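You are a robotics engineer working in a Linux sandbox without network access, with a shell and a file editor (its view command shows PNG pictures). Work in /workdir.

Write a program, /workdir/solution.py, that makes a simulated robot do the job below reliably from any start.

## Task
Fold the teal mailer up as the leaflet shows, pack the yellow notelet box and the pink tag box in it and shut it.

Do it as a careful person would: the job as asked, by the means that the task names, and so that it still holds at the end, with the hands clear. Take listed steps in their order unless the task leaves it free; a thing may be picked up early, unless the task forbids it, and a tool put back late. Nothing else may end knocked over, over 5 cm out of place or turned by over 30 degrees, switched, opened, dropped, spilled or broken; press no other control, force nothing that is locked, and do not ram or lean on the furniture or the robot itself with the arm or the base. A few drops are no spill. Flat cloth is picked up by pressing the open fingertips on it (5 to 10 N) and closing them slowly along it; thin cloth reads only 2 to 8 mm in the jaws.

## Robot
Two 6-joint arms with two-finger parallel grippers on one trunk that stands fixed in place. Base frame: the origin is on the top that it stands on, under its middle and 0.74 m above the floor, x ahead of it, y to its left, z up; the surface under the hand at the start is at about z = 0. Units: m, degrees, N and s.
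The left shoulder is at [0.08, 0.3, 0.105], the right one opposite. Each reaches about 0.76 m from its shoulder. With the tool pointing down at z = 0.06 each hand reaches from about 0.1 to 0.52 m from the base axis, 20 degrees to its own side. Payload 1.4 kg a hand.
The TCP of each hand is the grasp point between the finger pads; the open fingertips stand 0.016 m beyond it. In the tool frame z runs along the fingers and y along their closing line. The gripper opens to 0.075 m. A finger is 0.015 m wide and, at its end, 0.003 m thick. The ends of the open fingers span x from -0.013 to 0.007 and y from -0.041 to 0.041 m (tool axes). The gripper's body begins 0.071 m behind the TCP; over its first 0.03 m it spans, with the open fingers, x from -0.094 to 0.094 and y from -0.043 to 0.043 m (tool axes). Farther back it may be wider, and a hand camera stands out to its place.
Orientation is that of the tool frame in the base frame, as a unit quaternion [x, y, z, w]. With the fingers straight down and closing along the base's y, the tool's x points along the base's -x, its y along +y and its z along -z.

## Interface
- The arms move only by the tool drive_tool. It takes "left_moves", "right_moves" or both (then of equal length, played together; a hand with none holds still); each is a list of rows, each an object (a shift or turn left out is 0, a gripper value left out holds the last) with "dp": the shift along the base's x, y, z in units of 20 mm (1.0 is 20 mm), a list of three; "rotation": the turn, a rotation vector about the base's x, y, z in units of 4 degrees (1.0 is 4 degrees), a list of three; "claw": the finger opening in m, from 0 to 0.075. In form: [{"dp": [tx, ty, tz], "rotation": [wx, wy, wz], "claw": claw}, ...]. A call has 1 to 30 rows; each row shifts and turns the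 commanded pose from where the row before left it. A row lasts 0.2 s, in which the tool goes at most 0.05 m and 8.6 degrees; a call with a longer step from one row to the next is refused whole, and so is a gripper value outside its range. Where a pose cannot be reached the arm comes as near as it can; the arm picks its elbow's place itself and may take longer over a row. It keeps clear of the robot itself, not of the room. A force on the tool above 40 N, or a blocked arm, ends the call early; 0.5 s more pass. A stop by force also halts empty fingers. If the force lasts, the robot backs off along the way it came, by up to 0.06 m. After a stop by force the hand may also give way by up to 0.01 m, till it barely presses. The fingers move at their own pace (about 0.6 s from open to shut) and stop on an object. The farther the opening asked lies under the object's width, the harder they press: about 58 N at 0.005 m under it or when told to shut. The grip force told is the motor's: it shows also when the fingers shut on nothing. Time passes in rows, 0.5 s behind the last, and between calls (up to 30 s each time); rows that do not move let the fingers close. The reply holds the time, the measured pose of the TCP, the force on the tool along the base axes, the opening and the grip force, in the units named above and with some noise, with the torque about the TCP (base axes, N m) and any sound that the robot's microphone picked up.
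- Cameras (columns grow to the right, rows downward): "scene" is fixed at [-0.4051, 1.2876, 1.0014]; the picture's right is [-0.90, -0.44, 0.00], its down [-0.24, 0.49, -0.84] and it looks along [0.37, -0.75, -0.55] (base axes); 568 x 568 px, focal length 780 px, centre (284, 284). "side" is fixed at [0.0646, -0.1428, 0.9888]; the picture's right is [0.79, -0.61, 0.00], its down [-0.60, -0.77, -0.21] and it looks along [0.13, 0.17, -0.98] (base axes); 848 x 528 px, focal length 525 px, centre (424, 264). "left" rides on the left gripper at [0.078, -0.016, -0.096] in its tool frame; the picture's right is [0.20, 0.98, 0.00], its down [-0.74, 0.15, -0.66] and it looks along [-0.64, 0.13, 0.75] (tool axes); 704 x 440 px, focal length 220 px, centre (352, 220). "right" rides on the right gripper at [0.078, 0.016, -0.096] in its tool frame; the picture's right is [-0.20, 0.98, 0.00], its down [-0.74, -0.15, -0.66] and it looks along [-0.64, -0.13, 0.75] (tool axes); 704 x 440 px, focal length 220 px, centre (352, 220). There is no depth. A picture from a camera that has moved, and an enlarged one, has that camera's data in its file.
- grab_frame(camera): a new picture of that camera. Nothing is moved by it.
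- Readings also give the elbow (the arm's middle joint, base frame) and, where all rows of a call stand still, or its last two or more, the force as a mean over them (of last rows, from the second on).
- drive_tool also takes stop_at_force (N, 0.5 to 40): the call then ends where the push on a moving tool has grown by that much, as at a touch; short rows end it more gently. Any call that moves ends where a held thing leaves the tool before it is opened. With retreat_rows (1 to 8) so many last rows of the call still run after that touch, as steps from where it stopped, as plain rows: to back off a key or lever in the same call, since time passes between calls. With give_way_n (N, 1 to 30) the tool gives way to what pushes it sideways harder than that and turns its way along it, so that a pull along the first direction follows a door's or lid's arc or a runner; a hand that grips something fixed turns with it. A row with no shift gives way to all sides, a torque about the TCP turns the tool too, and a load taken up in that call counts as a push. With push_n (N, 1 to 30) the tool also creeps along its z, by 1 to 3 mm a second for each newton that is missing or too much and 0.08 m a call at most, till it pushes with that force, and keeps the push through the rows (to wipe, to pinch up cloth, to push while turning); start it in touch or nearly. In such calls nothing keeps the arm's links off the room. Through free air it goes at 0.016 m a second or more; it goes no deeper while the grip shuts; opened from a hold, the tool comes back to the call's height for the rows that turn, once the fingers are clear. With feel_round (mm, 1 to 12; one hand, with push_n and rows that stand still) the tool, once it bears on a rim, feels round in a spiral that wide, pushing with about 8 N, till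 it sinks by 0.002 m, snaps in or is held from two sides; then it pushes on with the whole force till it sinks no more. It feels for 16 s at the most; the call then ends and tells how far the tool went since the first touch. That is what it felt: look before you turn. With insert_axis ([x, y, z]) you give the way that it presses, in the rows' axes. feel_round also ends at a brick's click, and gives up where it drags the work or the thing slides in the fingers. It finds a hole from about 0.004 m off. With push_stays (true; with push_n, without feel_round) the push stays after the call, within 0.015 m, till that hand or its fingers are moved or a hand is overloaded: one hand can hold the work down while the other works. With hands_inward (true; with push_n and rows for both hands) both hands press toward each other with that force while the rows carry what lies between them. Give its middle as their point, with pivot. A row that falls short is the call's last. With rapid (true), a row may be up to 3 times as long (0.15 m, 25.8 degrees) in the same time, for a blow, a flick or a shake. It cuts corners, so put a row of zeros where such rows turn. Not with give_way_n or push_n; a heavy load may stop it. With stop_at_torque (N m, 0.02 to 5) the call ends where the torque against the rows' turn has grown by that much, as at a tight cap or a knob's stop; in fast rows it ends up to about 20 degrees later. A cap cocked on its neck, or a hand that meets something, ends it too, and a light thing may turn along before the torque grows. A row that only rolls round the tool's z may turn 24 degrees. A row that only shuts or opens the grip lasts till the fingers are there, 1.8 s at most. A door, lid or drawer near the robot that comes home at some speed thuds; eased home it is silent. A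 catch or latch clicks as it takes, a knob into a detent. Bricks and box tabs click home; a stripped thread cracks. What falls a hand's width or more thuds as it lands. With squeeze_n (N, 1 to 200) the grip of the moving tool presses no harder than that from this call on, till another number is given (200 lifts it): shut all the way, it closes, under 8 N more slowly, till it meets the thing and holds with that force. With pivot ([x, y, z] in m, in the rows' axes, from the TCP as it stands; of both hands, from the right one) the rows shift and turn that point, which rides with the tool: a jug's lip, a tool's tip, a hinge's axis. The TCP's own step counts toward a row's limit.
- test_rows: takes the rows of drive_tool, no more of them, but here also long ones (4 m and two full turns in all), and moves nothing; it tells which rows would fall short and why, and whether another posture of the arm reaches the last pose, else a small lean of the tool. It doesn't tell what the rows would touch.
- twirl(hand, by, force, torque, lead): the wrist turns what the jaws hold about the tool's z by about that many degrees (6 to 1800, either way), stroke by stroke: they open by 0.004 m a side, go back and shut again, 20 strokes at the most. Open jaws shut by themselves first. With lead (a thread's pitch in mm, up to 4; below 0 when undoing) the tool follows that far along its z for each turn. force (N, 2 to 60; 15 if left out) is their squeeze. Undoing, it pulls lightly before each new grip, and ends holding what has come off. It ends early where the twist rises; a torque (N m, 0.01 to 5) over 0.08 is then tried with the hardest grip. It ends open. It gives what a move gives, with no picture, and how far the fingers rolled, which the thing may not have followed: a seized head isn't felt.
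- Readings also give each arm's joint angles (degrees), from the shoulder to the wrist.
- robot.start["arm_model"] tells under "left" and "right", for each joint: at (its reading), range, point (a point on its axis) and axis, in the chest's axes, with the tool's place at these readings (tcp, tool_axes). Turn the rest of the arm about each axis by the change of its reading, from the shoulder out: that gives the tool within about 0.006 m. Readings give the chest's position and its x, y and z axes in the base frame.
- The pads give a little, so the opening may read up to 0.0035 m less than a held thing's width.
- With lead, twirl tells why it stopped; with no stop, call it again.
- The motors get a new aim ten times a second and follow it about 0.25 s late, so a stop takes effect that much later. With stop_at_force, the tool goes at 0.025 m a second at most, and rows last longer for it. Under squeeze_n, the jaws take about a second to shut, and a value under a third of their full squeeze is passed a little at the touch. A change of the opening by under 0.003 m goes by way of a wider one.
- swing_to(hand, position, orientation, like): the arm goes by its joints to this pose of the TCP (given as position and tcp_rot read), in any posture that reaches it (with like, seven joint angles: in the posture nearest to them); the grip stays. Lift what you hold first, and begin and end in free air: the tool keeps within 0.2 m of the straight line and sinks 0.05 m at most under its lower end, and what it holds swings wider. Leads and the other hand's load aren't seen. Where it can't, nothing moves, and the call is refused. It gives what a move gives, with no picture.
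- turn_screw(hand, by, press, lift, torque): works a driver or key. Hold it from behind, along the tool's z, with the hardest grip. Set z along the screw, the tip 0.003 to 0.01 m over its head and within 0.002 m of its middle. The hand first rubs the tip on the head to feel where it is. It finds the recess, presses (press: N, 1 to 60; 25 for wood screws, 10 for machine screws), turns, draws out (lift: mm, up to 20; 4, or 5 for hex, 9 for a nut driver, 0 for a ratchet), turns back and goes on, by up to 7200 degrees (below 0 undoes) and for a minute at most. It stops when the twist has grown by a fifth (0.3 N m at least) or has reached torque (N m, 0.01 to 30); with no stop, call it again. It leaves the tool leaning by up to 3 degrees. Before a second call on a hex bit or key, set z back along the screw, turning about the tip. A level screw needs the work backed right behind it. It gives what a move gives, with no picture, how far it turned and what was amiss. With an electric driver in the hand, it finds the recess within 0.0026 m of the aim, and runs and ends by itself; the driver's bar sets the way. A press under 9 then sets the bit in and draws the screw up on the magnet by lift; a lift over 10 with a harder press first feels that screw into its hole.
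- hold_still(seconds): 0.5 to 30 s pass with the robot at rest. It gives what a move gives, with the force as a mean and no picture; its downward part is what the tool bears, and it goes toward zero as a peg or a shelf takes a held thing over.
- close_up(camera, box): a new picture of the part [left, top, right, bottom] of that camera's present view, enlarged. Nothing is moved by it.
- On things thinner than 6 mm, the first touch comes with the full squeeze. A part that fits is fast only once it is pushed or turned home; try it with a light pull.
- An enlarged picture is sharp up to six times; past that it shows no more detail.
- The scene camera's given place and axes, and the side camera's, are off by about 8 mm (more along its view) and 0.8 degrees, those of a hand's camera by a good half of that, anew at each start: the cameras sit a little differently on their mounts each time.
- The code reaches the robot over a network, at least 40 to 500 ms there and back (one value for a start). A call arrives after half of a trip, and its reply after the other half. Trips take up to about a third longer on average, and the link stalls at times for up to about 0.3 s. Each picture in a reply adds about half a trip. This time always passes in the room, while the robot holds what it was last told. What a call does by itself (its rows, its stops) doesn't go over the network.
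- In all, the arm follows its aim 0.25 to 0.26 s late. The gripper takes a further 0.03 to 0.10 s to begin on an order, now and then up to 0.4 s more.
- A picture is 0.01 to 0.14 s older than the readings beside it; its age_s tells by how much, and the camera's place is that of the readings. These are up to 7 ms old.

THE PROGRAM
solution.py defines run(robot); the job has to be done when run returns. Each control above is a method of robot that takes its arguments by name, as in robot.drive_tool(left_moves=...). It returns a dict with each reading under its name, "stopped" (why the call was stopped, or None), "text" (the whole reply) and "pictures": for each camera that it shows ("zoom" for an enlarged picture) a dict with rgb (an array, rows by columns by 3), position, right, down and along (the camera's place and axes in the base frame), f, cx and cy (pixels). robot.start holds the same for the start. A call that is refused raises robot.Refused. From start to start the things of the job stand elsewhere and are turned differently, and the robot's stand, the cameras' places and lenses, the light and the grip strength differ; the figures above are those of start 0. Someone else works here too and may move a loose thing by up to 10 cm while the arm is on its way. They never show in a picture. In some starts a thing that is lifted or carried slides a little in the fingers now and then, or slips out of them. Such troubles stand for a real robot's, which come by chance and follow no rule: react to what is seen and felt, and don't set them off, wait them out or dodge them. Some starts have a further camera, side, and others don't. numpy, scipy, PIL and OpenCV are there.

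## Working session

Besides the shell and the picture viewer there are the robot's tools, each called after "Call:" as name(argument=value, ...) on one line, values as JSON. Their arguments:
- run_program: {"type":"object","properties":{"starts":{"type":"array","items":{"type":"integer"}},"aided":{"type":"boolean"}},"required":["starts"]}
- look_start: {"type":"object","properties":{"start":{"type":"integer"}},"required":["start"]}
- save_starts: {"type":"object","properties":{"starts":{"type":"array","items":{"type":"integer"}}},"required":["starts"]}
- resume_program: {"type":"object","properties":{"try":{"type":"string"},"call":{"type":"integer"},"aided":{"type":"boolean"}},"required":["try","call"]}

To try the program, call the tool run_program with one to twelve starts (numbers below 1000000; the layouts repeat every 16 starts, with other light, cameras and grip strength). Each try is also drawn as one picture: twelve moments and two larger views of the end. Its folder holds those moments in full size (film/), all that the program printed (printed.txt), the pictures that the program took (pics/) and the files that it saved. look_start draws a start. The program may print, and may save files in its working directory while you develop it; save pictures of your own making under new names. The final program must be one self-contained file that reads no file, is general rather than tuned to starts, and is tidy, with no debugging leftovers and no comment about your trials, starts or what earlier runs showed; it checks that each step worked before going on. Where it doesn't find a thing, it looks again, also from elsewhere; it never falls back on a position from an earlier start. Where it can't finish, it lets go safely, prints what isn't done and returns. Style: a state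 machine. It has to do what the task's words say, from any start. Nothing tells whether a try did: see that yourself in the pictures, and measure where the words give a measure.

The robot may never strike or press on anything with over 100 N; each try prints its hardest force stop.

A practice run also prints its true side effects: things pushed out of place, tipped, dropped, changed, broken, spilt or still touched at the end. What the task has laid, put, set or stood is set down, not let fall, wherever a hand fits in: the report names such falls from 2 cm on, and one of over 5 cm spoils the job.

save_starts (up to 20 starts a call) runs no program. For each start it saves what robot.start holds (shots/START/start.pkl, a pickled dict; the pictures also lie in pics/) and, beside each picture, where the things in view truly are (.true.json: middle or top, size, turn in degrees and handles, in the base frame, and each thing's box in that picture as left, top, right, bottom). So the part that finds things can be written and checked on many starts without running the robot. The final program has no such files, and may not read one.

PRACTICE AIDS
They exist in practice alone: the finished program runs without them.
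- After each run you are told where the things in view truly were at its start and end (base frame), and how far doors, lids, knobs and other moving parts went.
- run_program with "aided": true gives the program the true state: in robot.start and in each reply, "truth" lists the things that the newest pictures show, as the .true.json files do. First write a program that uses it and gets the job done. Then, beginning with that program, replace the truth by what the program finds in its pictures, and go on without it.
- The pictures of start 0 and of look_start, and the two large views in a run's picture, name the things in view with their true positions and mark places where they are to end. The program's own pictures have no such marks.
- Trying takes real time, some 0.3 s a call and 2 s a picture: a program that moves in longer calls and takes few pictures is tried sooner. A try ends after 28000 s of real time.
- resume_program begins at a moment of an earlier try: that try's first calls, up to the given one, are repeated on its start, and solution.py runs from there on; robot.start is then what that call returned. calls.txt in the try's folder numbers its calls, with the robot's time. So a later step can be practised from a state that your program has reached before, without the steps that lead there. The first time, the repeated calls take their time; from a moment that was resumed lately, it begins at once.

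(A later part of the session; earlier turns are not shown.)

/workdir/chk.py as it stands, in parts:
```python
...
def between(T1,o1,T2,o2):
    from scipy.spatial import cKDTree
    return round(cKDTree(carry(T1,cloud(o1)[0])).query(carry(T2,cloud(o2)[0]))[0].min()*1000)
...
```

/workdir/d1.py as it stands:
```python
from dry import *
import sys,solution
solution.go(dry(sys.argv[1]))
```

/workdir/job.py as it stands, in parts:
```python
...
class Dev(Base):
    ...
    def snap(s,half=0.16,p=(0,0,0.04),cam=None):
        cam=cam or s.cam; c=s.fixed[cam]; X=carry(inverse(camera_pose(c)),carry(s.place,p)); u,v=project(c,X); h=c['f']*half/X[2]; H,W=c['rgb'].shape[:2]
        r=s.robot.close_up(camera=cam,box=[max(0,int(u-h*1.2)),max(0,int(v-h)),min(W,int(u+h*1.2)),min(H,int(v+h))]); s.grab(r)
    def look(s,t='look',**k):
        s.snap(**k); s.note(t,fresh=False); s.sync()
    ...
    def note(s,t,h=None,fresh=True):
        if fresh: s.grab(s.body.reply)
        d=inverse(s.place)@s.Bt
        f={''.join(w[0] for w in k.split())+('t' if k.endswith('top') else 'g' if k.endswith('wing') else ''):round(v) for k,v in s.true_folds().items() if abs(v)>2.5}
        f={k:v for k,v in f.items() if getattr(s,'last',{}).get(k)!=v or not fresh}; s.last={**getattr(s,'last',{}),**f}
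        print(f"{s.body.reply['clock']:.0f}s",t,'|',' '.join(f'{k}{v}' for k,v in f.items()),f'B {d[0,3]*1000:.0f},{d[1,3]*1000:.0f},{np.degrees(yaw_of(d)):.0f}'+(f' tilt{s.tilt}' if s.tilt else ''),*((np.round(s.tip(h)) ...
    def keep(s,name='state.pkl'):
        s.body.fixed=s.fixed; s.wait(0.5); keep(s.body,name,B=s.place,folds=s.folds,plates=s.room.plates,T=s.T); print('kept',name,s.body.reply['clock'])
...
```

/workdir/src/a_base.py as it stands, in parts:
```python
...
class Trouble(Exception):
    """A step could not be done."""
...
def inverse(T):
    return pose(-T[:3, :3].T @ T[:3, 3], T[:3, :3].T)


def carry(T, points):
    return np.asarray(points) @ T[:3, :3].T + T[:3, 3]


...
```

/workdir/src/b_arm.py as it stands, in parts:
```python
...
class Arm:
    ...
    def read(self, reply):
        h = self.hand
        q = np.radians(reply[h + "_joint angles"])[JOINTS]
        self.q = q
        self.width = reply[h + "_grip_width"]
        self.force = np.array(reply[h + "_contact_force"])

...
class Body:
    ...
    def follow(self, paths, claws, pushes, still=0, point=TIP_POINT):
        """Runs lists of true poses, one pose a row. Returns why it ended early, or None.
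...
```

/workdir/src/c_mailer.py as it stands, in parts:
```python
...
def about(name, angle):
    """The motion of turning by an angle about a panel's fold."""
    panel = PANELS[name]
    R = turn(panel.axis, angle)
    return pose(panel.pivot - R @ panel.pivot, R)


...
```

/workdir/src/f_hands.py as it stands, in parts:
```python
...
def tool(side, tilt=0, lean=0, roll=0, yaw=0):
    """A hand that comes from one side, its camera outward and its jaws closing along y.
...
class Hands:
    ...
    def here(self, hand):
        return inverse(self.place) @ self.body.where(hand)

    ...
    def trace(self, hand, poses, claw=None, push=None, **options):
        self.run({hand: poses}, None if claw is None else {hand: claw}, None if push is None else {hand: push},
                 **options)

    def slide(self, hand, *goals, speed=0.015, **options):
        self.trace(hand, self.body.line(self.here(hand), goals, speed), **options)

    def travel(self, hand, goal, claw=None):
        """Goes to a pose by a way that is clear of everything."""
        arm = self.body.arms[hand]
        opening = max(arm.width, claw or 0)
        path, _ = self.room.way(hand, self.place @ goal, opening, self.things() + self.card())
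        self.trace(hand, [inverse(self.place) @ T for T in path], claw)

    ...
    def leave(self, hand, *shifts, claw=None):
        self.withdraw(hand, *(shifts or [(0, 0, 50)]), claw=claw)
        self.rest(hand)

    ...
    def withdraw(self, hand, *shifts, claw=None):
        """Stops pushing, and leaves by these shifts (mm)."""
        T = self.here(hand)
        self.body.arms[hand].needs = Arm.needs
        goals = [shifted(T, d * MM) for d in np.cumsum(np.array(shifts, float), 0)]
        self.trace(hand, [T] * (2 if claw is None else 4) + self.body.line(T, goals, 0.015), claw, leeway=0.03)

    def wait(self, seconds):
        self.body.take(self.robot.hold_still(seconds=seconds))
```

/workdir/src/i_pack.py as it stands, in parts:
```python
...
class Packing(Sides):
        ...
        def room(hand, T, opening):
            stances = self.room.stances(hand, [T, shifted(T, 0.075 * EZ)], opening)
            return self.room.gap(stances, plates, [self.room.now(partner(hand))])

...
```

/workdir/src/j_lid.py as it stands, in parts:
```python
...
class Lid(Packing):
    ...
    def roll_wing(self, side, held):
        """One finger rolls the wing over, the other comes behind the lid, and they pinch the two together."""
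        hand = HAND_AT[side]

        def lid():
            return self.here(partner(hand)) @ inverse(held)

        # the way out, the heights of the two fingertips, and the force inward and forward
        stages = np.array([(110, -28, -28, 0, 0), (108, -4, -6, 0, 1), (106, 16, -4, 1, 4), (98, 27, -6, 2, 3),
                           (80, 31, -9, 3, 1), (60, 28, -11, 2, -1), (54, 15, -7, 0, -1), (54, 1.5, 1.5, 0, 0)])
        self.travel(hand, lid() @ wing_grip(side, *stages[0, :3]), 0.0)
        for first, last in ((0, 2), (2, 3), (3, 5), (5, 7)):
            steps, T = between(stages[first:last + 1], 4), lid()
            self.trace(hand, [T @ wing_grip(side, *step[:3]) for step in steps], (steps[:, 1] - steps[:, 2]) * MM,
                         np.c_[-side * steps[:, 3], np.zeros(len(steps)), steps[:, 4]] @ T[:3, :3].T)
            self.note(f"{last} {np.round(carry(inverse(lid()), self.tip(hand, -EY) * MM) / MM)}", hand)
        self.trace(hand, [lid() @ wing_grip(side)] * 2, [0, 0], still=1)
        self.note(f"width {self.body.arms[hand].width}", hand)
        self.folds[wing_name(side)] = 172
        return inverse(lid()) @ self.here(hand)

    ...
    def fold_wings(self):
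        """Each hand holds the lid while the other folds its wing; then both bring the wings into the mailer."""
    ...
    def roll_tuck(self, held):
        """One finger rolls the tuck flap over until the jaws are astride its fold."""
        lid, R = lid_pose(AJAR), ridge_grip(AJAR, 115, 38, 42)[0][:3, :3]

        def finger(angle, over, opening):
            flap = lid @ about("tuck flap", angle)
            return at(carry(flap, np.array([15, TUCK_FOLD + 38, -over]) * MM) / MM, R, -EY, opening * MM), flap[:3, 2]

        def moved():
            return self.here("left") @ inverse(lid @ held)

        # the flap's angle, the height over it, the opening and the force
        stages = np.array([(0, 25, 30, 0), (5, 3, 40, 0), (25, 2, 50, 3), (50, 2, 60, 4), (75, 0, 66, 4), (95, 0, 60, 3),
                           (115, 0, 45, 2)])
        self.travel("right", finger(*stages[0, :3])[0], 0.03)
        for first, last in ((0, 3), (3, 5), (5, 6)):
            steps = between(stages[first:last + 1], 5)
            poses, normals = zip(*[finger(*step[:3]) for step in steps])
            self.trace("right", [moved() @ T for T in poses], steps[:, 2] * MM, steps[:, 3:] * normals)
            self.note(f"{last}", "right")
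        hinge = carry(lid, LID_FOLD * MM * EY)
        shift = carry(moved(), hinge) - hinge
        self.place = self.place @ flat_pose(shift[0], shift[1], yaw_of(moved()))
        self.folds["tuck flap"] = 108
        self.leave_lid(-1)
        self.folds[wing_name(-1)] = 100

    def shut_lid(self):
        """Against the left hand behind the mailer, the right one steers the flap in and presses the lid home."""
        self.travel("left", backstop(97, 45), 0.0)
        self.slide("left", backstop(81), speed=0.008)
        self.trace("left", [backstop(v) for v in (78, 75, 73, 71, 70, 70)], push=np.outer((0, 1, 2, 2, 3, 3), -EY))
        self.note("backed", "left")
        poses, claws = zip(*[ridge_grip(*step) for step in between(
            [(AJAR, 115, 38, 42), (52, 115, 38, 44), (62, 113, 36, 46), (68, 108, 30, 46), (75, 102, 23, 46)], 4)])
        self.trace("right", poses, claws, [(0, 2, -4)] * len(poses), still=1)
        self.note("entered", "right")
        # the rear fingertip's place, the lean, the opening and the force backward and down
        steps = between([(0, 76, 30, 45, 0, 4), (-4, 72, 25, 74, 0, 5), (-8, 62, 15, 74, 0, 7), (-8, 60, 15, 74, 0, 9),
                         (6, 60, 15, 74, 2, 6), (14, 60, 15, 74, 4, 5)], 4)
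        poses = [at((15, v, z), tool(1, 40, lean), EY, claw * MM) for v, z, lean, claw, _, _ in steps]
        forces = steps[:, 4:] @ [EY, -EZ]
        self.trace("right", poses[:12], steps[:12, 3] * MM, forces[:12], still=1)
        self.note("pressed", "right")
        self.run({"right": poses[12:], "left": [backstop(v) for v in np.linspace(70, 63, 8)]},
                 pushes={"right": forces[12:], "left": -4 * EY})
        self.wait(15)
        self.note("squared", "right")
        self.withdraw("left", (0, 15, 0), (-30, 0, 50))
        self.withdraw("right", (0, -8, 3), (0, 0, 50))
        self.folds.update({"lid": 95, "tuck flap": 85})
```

View /workdir/runs/064_start6/film.png

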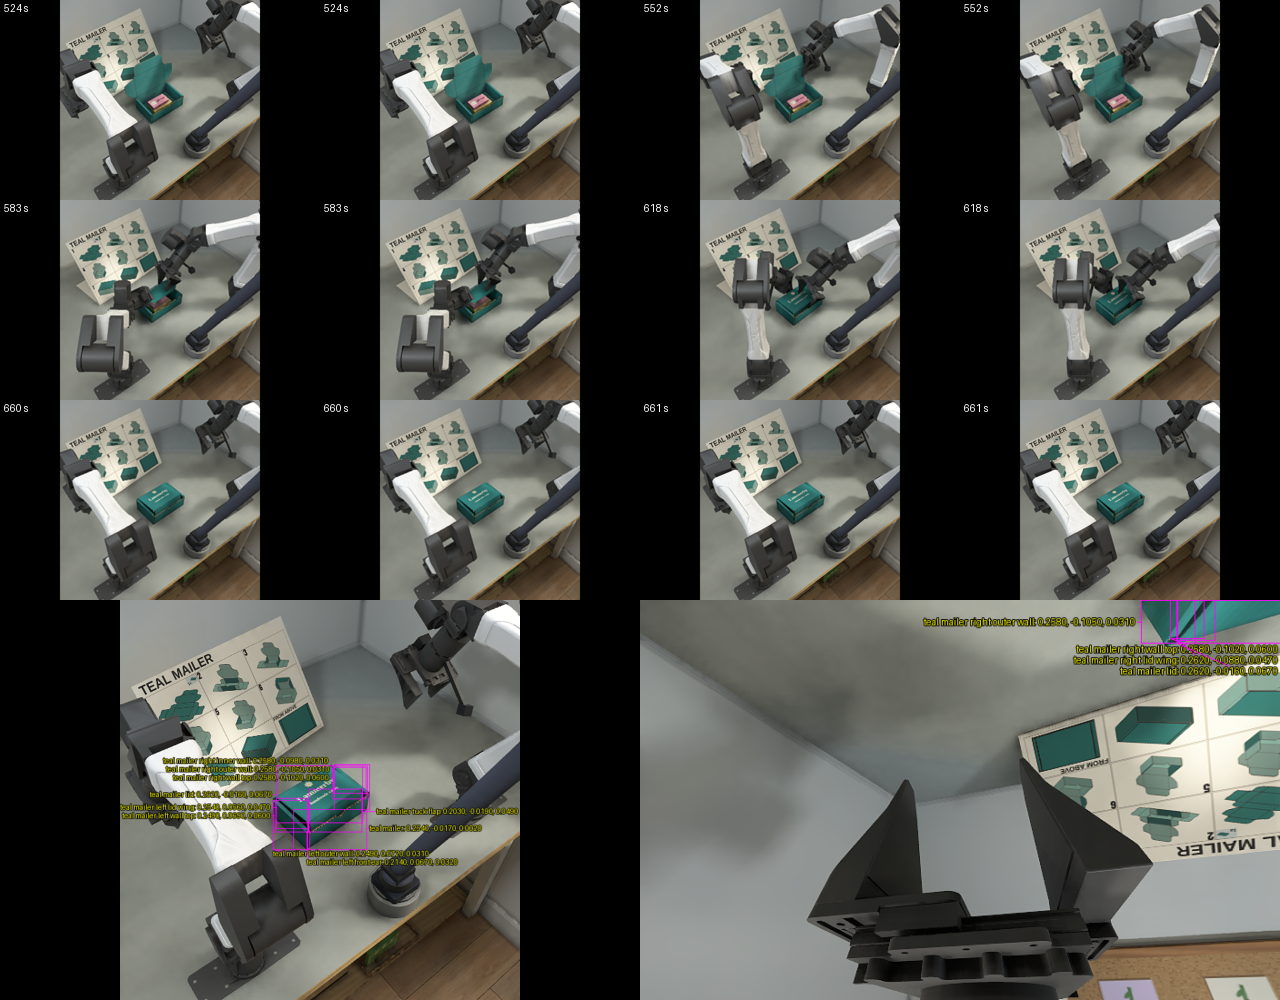

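```bash
cd /workdir
nproc; free -g | head -2
```

```text
2
               total        used        free      shared  buff/cache   available
Mem:               3           0           3           0           0           3
```

```bash
cd /workdir; python3 - <<'E'
p='src/j_lid.py'; s=open(p).read()
a=s.index("        # the rear fingertip's place, the lean")
s=s[:a]+'''        # the height of the rear fingertip, the lean, the opening and the force
        steps = between([(76, 14, 46, 3), (72, 2, 58, 4), (66, -8, 58, 5), (60, -11, 58, 7), (59, -11, 58, 9)], 3)
        self.trace("right", [at((15, 0, z), tool(1, 40, lean), EY, claw * MM) for z, lean, claw, _ in steps],
                   steps[:, 2] * MM, np.outer(steps[:, 3], -EZ), still=1)
        self.note("pressed", "right")
        self.withdraw("left", (0, 15, 0), (-30, 0, 50))
        self.wait(15)
        self.withdraw("right", (0, 0, 50))
        self.folds.update({"lid": 95, "tuck flap": 85})
'''
s=s.replace("MM,\n                         np.c_[-side","MM,\n                       np.c_[-side")
open(p,'w').write(s)
E
cat > solution.py <<'E'
import sys; sys.path.insert(0,'/workdir')
from job import *
def go(j):
  j.look(half=.14)
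  for n in BOXES: j.room.plates.pop(n,None)
  G=j.fold_wings(); j.roll_tuck(G); j.shut_lid()
  j.look('off',half=.12); j.keep('s11.pkl')
  front=lambda v,z=35: at((-5,-v,z),tool(1,55,8)); back=lambda v,z=35: at((5,v,z),tool(-1,55,-8))
  j.travel('left',back(90,45),0.0); j.travel('right',front(90,45),0.0)
  V=(85,80,76,73,70,68,66,64,63,63); f=np.interp(V,(63,72),(5,0))
  j.run({'left':[back(v) for v in V],'right':[front(v) for v in V]},pushes={'left':np.outer(f,-EY),'right':np.outer(f,EY)},still=1)
  j.snap(.12); j.note('squeezed','right'); j.wait(20)
  j.run({'left':[back(v) for v in (66,72,80,90)],'right':[front(v) for v in (66,72,80,90)]})
  for h in HANDS: j.leave(h)
  j.wait(10); j.look('later',half=.12)
def run(robot): go(Dev(robot,'056_start6/s8.pkl'))
E
python3 d1.py 056_start6/s8.pkl | tail -8
```

```text
   roll_wing/fold_wings/go left 8 P:left lid wing=8@7
   roll_wing/fold_wings/go left 2 P:left lid wing=8@0
   roll_tuck/go right 5 P:tuck flap=4@4
   shut_lid/go left 6 P:lid=9@5
   shut_lid/go right 16 P:lid=5@15 P:tuck flap=4@15
   shut_lid/go right 12 P:lid=-3@11 P:tuck flap=-5@11 P:right lid wing=3@11 arm=-0@11
   withdraw/shut_lid/go left 8 arm=-0@0 P:lid=8@1
   withdraw/shut_lid/go right 6 P:lid=-3@0 P:tuck flap=-5@0 P:right lid wing=3@0
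```

Call:
resume_program(try="056_start6", call=204, aided=true)

```text
start 6: the program ran to its end; ended at 673 s after 47 calls; force stops 0; side effects: none; picture: runs/065_start6/film.png
truly, at the start (base frame, m): teal mailer middle [0.148, 0.029, 0.002], turned -102.0 degrees; yellow notelet box middle [0.258, 0.342, 0.009], turned -118.0 degrees; teal mailer inside top [0.152, 0.028, 0.003], turned -102.0 degrees; pink tag box middle [0.237, -0.314, 0.009], turned 84.0 degrees; teal mailer left lid wing middle [0.335, 0.09, 0.002], turned to 0.0 degrees (shut 90.0, open 0.0); teal mailer right lid wing middle [0.295, -0.102, 0.002], turned to 0.0 degrees (shut 90.0, open 0.0); teal mailer left back ear middle [0.253, 0.119, 0.002], turned to 0.0 degrees (shut 90.0, open 0.0); teal mailer left inner wall middle [0.185, 0.206, 0.002], turned to 0.0 degrees (shut 90.0, open 0.0); teal mailer left wall top middle [0.179, 0.175, 0.002], turned to 0.0 degrees (shut 90.0, open 0.0); teal mailer left outer wall middle [0.172, 0.144, 0.002], turned to -0.0 degrees (shut 90.0, open 0.0); teal mailer tuck flap middle [0.393, -0.022, 0.002], turned to -0.0 degrees (shut 90.0, open 0.0); teal mailer right back ear middle [0.208, -0.096, 0.002], turned to 0.0 degrees (shut 90.0, open 0.0); mailer leaflet middle [0.556, 0.011, 0.133], turned -80.0 degrees; teal mailer lid middle [0.314, -0.006, 0.002], turned to -0.0 degrees (shut 90.0, open 0.0); teal mailer right inner wall middle [0.111, -0.149, 0.002], turned to 0.0 degrees (shut 90.0, open 0.0); teal mailer back wall middle [0.232, 0.011, 0.002], turned to -0.0 degrees (shut 90.0, open 0.0)
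truly, at the end (base frame, m): teal mailer middle [0.163, -0.011, 0.002], turned -102.0 degrees; yellow notelet box middle [0.165, -0.015, 0.012], turned 77.0 degrees; teal mailer inside top [0.167, -0.012, 0.003], turned -102.0 degrees; pink tag box middle [0.17, -0.01, 0.029], turned -104.0 degrees; teal mailer right back ear middle [0.178, -0.102, 0.032], turned to 89.4 degrees (shut 90.0, open 0.0); teal mailer right lid wing middle [0.153, -0.083, 0.076], turned to 103.0 degrees (shut 90.0, open 0.0); teal mailer right wall top middle [0.145, -0.095, 0.06], turned to 88.3 degrees (shut 90.0, open 0.0); teal mailer left wall top middle [0.181, 0.072, 0.06], turned to 86.9 degrees (shut 90.0, open 0.0); teal mailer left lid wing middle [0.183, 0.058, 0.076], turned to 103.1 degrees (shut 90.0, open 0.0); teal mailer right outer wall middle [0.144, -0.098, 0.031], turned to 89.5 degrees (shut 90.0, open 0.0); teal mailer right inner wall middle [0.146, -0.091, 0.031], turned to 91.0 degrees (shut 90.0, open 0.0); teal mailer left outer wall middle [0.182, 0.075, 0.031], turned to 89.5 degrees (shut 90.0, open 0.0); teal mailer left back ear middle [0.215, 0.065, 0.032], turned to 89.4 degrees (shut 90.0, open 0.0); teal mailer left inner wall middle [0.18, 0.068, 0.031], turned to 92.4 degrees (shut 90.0, open 0.0); teal mailer left front ear middle [0.148, 0.079, 0.031], turned to 89.5 degrees (shut 90.0, open 0.0); teal mailer right front ear middle [0.112, -0.087, 0.031], turned to 89.5 degrees (shut 90.0, open 0.0)
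truly, parts that move: teal mailer left lid wing turns from 90 (shut) to 0 (open) degrees: 0 at the start, -0.9 to 172 on the way, 103.1 at the end; teal mailer right lid wing turns from 90 (shut) to 0 (open) degrees: 0 at the start, -1.5 to 172 on the way, 103 at the end; teal mailer left back ear turns from 90 (shut) to 0 (open) degrees: 0 at the start, 0 to 172 on the way, 89.4 at the end; teal mailer left inner wall turns from 90 (shut) to 0 (open) degrees: 0 at the start, 0 to 111.4 on the way, 92.4 at the end; teal mailer left wall top turns from 90 (shut) to 0 (open) degrees: 0 at the start, 0 to 91.6 on the way, 86.9 at the end; teal mailer left outer wall turns from 90 (shut) to 0 (open) degrees: -0 at the start, -0 to 90.5 on the way, 89.5 at the end; teal mailer tuck flap turns from 90 (shut) to 0 (open) degrees: -0 at the start, -0 to 19.3 on the way, 11 at the end; teal mailer right back ear turns from 90 (shut) to 0 (open) degrees: 0 at the start, 0 to 172 on the way, 89.4 at the end
526s look | liw92 lwtt87 lbe89 low90 rbe89 riw91 lfe90 rwtt88 row90 rfe90 B 0,0,-0
535s grip 0.0022 | bw84 fw87 B -1,-1,-0 [-62  67 101] [ 1 -3 -1]
541s 2 [104. 158.  12.] | rlwg19 B -2,-9,-2 [101  58  99] [ 2  4 -1]
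542s 3 [101. 158.  19.] | rlwg33 l-3 B -4,-20,-3 tilt1 [98 48 99] [6 5 2]
545s 5 [ 62. 158.  30.] | rlwg127 B -4,-14,-1 tilt1 [ 58  47 100] [3 0 1]
548s 7 [ 56. 157.   4.] | rlwg172 B -5,-6,-1 [52 58 98] [ 3 -3  0]
550s width 0.0049 |  B -5,-5,-1 [53 60 97] [ 3 -4  1]
557s 2 [-108.  156.    9.] | llwg22 B 4,-11,-0 tilt1 [-104   58   98] [-3  5 -1]
559s 3 [-97. 158.  28.] | llwg62 B 4,-14,1 tilt1 [-95  42 101] [-2  6  0]
562s 5 [-61. 159.  31.] | llwg126 B 5,-7,-1 tilt1 [-58  49 102] [-3 -2 -1]
564s 7 [-57. 157.   2.] | llwg172 B 6,-2,-1 tilt1 [-52  62 100] [-2 -2  0]
566s width 0.005 |  B 7,-2,-0 tilt1 [-51  62 100] [-5  0  1]
579s 3 | rlwg103 tf17 l50 B -0,-4,-0 [  9 -11 156] [0 2 8]
582s 5 | tf19 B -0,-4,-1 [ -6  10 146] [ 2 -1 12]
584s 6 | tf16 l51 B -0,-1,0 [ -7   8 142] [ 5 -2 13]
592s backed | llwg103 tf15 l61 B 6,-13,0 [18 59 29] [1 3 2]
596s entered | tf9 l94 B 10,-27,-1 [ 23 -12  70] [3 0 8]
600s pressed | tf11 bw85 l88 B 6,-47,0 [ 21 -25  65] [ 4 -3 15]
620s off | lbe89 rlwg103 llwg103 rbe89 riw91 rwtt88 row90 tf11 bw84 l57 fw87 rfe90 B 5,-49,-1
kept s11.pkl 621.0
628s squeezed | tf8 l94 fw86 B -5,-45,-12 [-23 -39  64] [2 0 3]
673s later | liw92 lwtt87 lbe89 rlwg103 low90 llwg103 rbe89 riw91 lfe90 rwtt88 row90 rfe90 B -5,-46,-11
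```

```bash
cd /workdir; python3 - <<'E'
p='src/j_lid.py'; s=open(p).read()
a=s.index("        def finger(angle, over, opening):"); b=s.index("        hinge = carry(lid, LID_FOLD")
s=s[:a]+'''        def moved():
            return self.here("left") @ inverse(lid @ held)

        def finger(angle, over=2):
            """Its pose, opening and force at an angle of the flap."""
            flap = lid @ about("tuck flap", angle)
            radius, claw, force = (np.interp(angle, (0, 15, 50, 75, 95, 116), values) for values in (
                (42, 42, 41, 39, 38, 38), (40, 46, 60, 66, 60, 44), (2, 7, 6, 4, 3, 2)))
            point = carry(flap, np.array([15, TUCK_FOLD + radius, -over]) * MM) / MM
            return moved() @ at(point, R, -EY, claw * MM), claw * MM, force * flap[:3, 2]

        self.travel("right", finger(0, 25)[0], 0.04)
        self.slide("right", finger(0)[0], speed=0.008)
        angle = 0
        for _ in range(7):
            goal = min(angle + 32, 116)
            poses, claws, forces = zip(*[finger(a) for a in np.linspace(angle, goal, 7)[1:]])
            self.trace("right", poses, claws, forces)
            _, along, over = carry(inverse(moved() @ lid), self.tip("right", -EY) * MM) / MM
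            angle = np.degrees(np.arctan2(over, along - TUCK_FOLD))
            self.note(f"tuck {angle:.0f} r {np.hypot(over, along - TUCK_FOLD):.0f}", "right")
            if goal == 116:
                break
        if angle < 90:
            raise Trouble("the tuck flap did not fold")
'''+s[b:]
s=s.replace('''        self.note("entered", "right")
''','''        self.note("entered", "right")
        self.withdraw("left", (0, 15, 0), (-50, 10, 50))
''').replace('''        self.withdraw("left", (0, 15, 0), (-30, 0, 50))
        self.wait(15)''','''        self.wait(15)''')
open(p,'w').write(s)
E
python3 d1.py 056_start6/s8.pkl | tail -8
```

```text
   roll_wing/fold_wings/go left 8 P:left lid wing=8@7
   roll_wing/fold_wings/go left 2 P:left lid wing=8@0
   roll_tuck/go right 6 P:tuck flap=5@5
   shut_lid/go left 6 P:lid=9@5
   shut_lid/go right 16 P:lid=5@15 P:tuck flap=4@15
   withdraw/shut_lid/go left 9 P:lid=8@1
   shut_lid/go right 12 P:lid=-3@11 P:tuck flap=-5@11 P:right lid wing=3@11
   withdraw/shut_lid/go right 6 P:lid=-3@0 P:tuck flap=-5@0 P:right lid wing=3@0
```

Call:
resume_program(try="056_start6", call=204, aided=true)

```text
start 6: the program ran to its end; ended at 675 s after 52 calls; force stops 0; side effects: none; picture: runs/066_start6/film.png
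truly, at the start (base frame, m): teal mailer middle [0.148, 0.029, 0.002], turned -102.0 degrees; yellow notelet box middle [0.258, 0.342, 0.009], turned -118.0 degrees; teal mailer inside top [0.152, 0.028, 0.003], turned -102.0 degrees; pink tag box middle [0.237, -0.314, 0.009], turned 84.0 degrees; teal mailer left lid wing middle [0.335, 0.09, 0.002], turned to 0.0 degrees (shut 90.0, open 0.0); teal mailer right lid wing middle [0.295, -0.102, 0.002], turned to 0.0 degrees (shut 90.0, open 0.0); teal mailer left back ear middle [0.253, 0.119, 0.002], turned to 0.0 degrees (shut 90.0, open 0.0); teal mailer left inner wall middle [0.185, 0.206, 0.002], turned to 0.0 degrees (shut 90.0, open 0.0); teal mailer left wall top middle [0.179, 0.175, 0.002], turned to 0.0 degrees (shut 90.0, open 0.0); teal mailer left outer wall middle [0.172, 0.144, 0.002], turned to -0.0 degrees (shut 90.0, open 0.0); teal mailer tuck flap middle [0.393, -0.022, 0.002], turned to -0.0 degrees (shut 90.0, open 0.0); teal mailer right back ear middle [0.208, -0.096, 0.002], turned to 0.0 degrees (shut 90.0, open 0.0); mailer leaflet middle [0.556, 0.011, 0.133], turned -80.0 degrees; teal mailer lid middle [0.314, -0.006, 0.002], turned to -0.0 degrees (shut 90.0, open 0.0); teal mailer right inner wall middle [0.111, -0.149, 0.002], turned to 0.0 degrees (shut 90.0, open 0.0); teal mailer back wall middle [0.232, 0.011, 0.002], turned to -0.0 degrees (shut 90.0, open 0.0)
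truly, at the end (base frame, m): teal mailer middle [0.265, -0.012, 0.002], turned -81.0 degrees; yellow notelet box middle [0.267, -0.015, 0.012], turned 98.0 degrees; pink tag box middle [0.27, -0.009, 0.029], turned -82.0 degrees; teal mailer right wall top middle [0.278, -0.096, 0.06], turned to 88.2 degrees (shut 90.0, open 0.0); teal mailer right outer wall middle [0.278, -0.099, 0.031], turned to 89.5 degrees (shut 90.0, open 0.0); teal mailer right front ear middle [0.247, -0.1, 0.029], turned to 89.5 degrees (shut 90.0, open 0.0); teal mailer left wall top middle [0.252, 0.073, 0.06], turned to 86.8 degrees (shut 90.0, open 0.0); teal mailer right inner wall middle [0.277, -0.092, 0.031], turned to 91.0 degrees (shut 90.0, open 0.0); teal mailer right lid wing middle [0.278, -0.083, 0.037], turned to 103.1 degrees (shut 90.0, open 0.0); teal mailer left outer wall middle [0.252, 0.076, 0.031], turned to 89.5 degrees (shut 90.0, open 0.0); teal mailer left back ear middle [0.284, 0.077, 0.03], turned to 89.5 degrees (shut 90.0, open 0.0); teal mailer left inner wall middle [0.253, 0.069, 0.031], turned to 92.5 degrees (shut 90.0, open 0.0); teal mailer left lid wing middle [0.256, 0.06, 0.037], turned to 103.2 degrees (shut 90.0, open 0.0); teal mailer lid middle [0.267, -0.011, 0.058], turned to 92.8 degrees (shut 90.0, open 0.0); teal mailer tuck flap middle [0.213, -0.02, 0.03], turned to 86.6 degrees (shut 90.0, open 0.0); teal mailer front wall middle [0.21, -0.02, 0.03], turned to 91.3 degrees (shut 90.0, open 0.0)
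truly, parts that move: teal mailer left lid wing turns from 90 (shut) to 0 (open) degrees: 0 at the start, -0.1 to 172 on the way, 103.2 at the end; teal mailer right lid wing turns from 90 (shut) to 0 (open) degrees: 0 at the start, -1.2 to 172 on the way, 103.1 at the end; teal mailer left back ear turns from 90 (shut) to 0 (open) degrees: 0 at the start, 0 to 89.5 on the way, 89.5 at the end; teal mailer left inner wall turns from 90 (shut) to 0 (open) degrees: 0 at the start, 0 to 92.5 on the way, 92.5 at the end; teal mailer left wall top turns from 90 (shut) to 0 (open) degrees: 0 at the start, 0 to 87 on the way, 86.8 at the end; teal mailer left outer wall turns from 90 (shut) to 0 (open) degrees: -0 at the start, -0 to 89.5 on the way, 89.5 at the end; teal mailer tuck flap turns from 90 (shut) to 0 (open) degrees: -0 at the start, -0 to 115.9 on the way, 86.6 at the end; teal mailer right back ear turns from 90 (shut) to 0 (open) degrees: 0 at the start, 0 to 0 on the way, 0 at the end
526s look | lwtt87 lbe89 low90 riw91 rwtt88 row90 fw87 rfe90 B 0,0,0
534s grip 0.0022 | bw84 B -1,2,-0 [-60  69 103] [ 0 -3 -1]
541s 2 [105. 157.  12.] | rlwg18 B -1,-5,-2 [106  60 101] [4 6 0]
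542s 3 [ 98. 158.  23.] | rlwg47 B -1,-11,-3 tilt1 [ 99  49 103] [4 5 0]
545s 5 [ 64. 158.  29.] | rlwg125 B -3,-5,-1 [ 63  53 102] [3 0 1]
547s 7 [ 57. 156.   4.] | rlwg172 B -3,4,-1 [ 55  65 100] [ 1 -2  0]
548s width 0.0048 |  B -4,4,-1 [56 67 99] [ 1 -1  0]
556s 2 [-108.  155.    8.] | llwg23 B 2,-11,-0 [-105   58   97] [-2  5 -1]
557s 3 [-97. 156.  27.] | llwg64 B -0,-15,1 tilt1 [-95  41 102] [-2  5  0]
560s 5 [-62. 158.  31.] | llwg125 B 2,-9,-1 [-59  47 102] [-2 -2  0]
562s 7 [-58. 157.  -1.] | llwg172 B 2,-4,-2 [-54  62  99] [-1 -2  0]
563s width 0.0066 |  B 3,-4,-2 [-53  62  99] [-2 -2  0]
577s tuck 33 r 46 | rlwg103 tf31 l52 B -2,-3,-1 [ 18 -33 146] [-2  3  4]
580s tuck 70 r 50 | tf73 B -2,-2,-1 [ 18 -29 116] [0 0 6]
582s tuck 96 r 38 | tf100 l51 B -2,2,1 [ 13 -10 107] [ 2 -2  5]
584s tuck 113 r 34 | tf116 l49 B -2,2,1 [ 11  -4 106] [ 3 -2  7]
    585s {'stopped in row 3 (right hand)': 'the held thing left the tool; the commanded pose is now the measured one'}
594s backed | llwg103 l51 B 0,7,2 [17 77 32] [-1  7  1]
598s entered | tf105 l85 B 3,3,3 [ 18 -21  66] [ 0 -3  6]
603s pressed | tf80 l98 B 4,5,2 [ 20 -22  62] [ 2 -2 11]
621s off | lwtt87 lbe89 rlwg103 llwg103 riw91 rwtt88 row90 tf80 bw84 l98 fw87 rfe90 B 3,5,2
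kept s11.pkl 622.4
628s squeezed | liw92 lbe90 tf87 bw89 l93 fw91 B -1,1,5 [ -4 -61  34] [  4 -10   1]
674s later | liw92 lwtt87 lbe90 rlwg103 low90 llwg103 riw91 rwtt88 row90 tf87 l93 rfe90 B -1,1,5
```

```bash
cd /workdir; ls; ls src; wc -l src/*.py *.py
```

```text
__pycache__
cal0.py
chk.py
d1.py
d2.py
d3.py
d4.py
d5.py
d6.py
d7.py
d8.py
dev.py
dry.py
exp_062.py
fr.py
fr2.py
geo.py
job.py
kc.sh
kin.py
lab.py
m.py
off.py
pics
rect.py
rr.txt
runs
shots
shp.py
solution.py
src
start0
top.py
v
vis.py
a_base.py
b_arm.py
c_mailer.py
d_room.py
f_hands.py
g_walls.py
h_sides.py
i_pack.py
j_lid.py
  105 src/a_base.py
  247 src/b_arm.py
   90 src/c_mailer.py
  171 src/d_room.py
  128 src/f_hands.py
  216 src/g_walls.py
   79 src/h_sides.py
   66 src/i_pack.py
  133 src/j_lid.py
   38 cal0.py
   45 chk.py
    3 d1.py
    8 d2.py
   14 d3.py
   19 d4.py
   24 d5.py
   13 d6.py
    3 d7.py
   11 d8.py
   47 dev.py
   39 dry.py
   17 exp_062.py
   31 fr.py
   10 fr2.py
   22 geo.py
   52 job.py
   40 kin.py
   51 lab.py
   16 m.py
   29 off.py
   18 rect.py
   14 shp.py
   16 solution.py
   27 top.py
   63 vis.py
 1905 total
```

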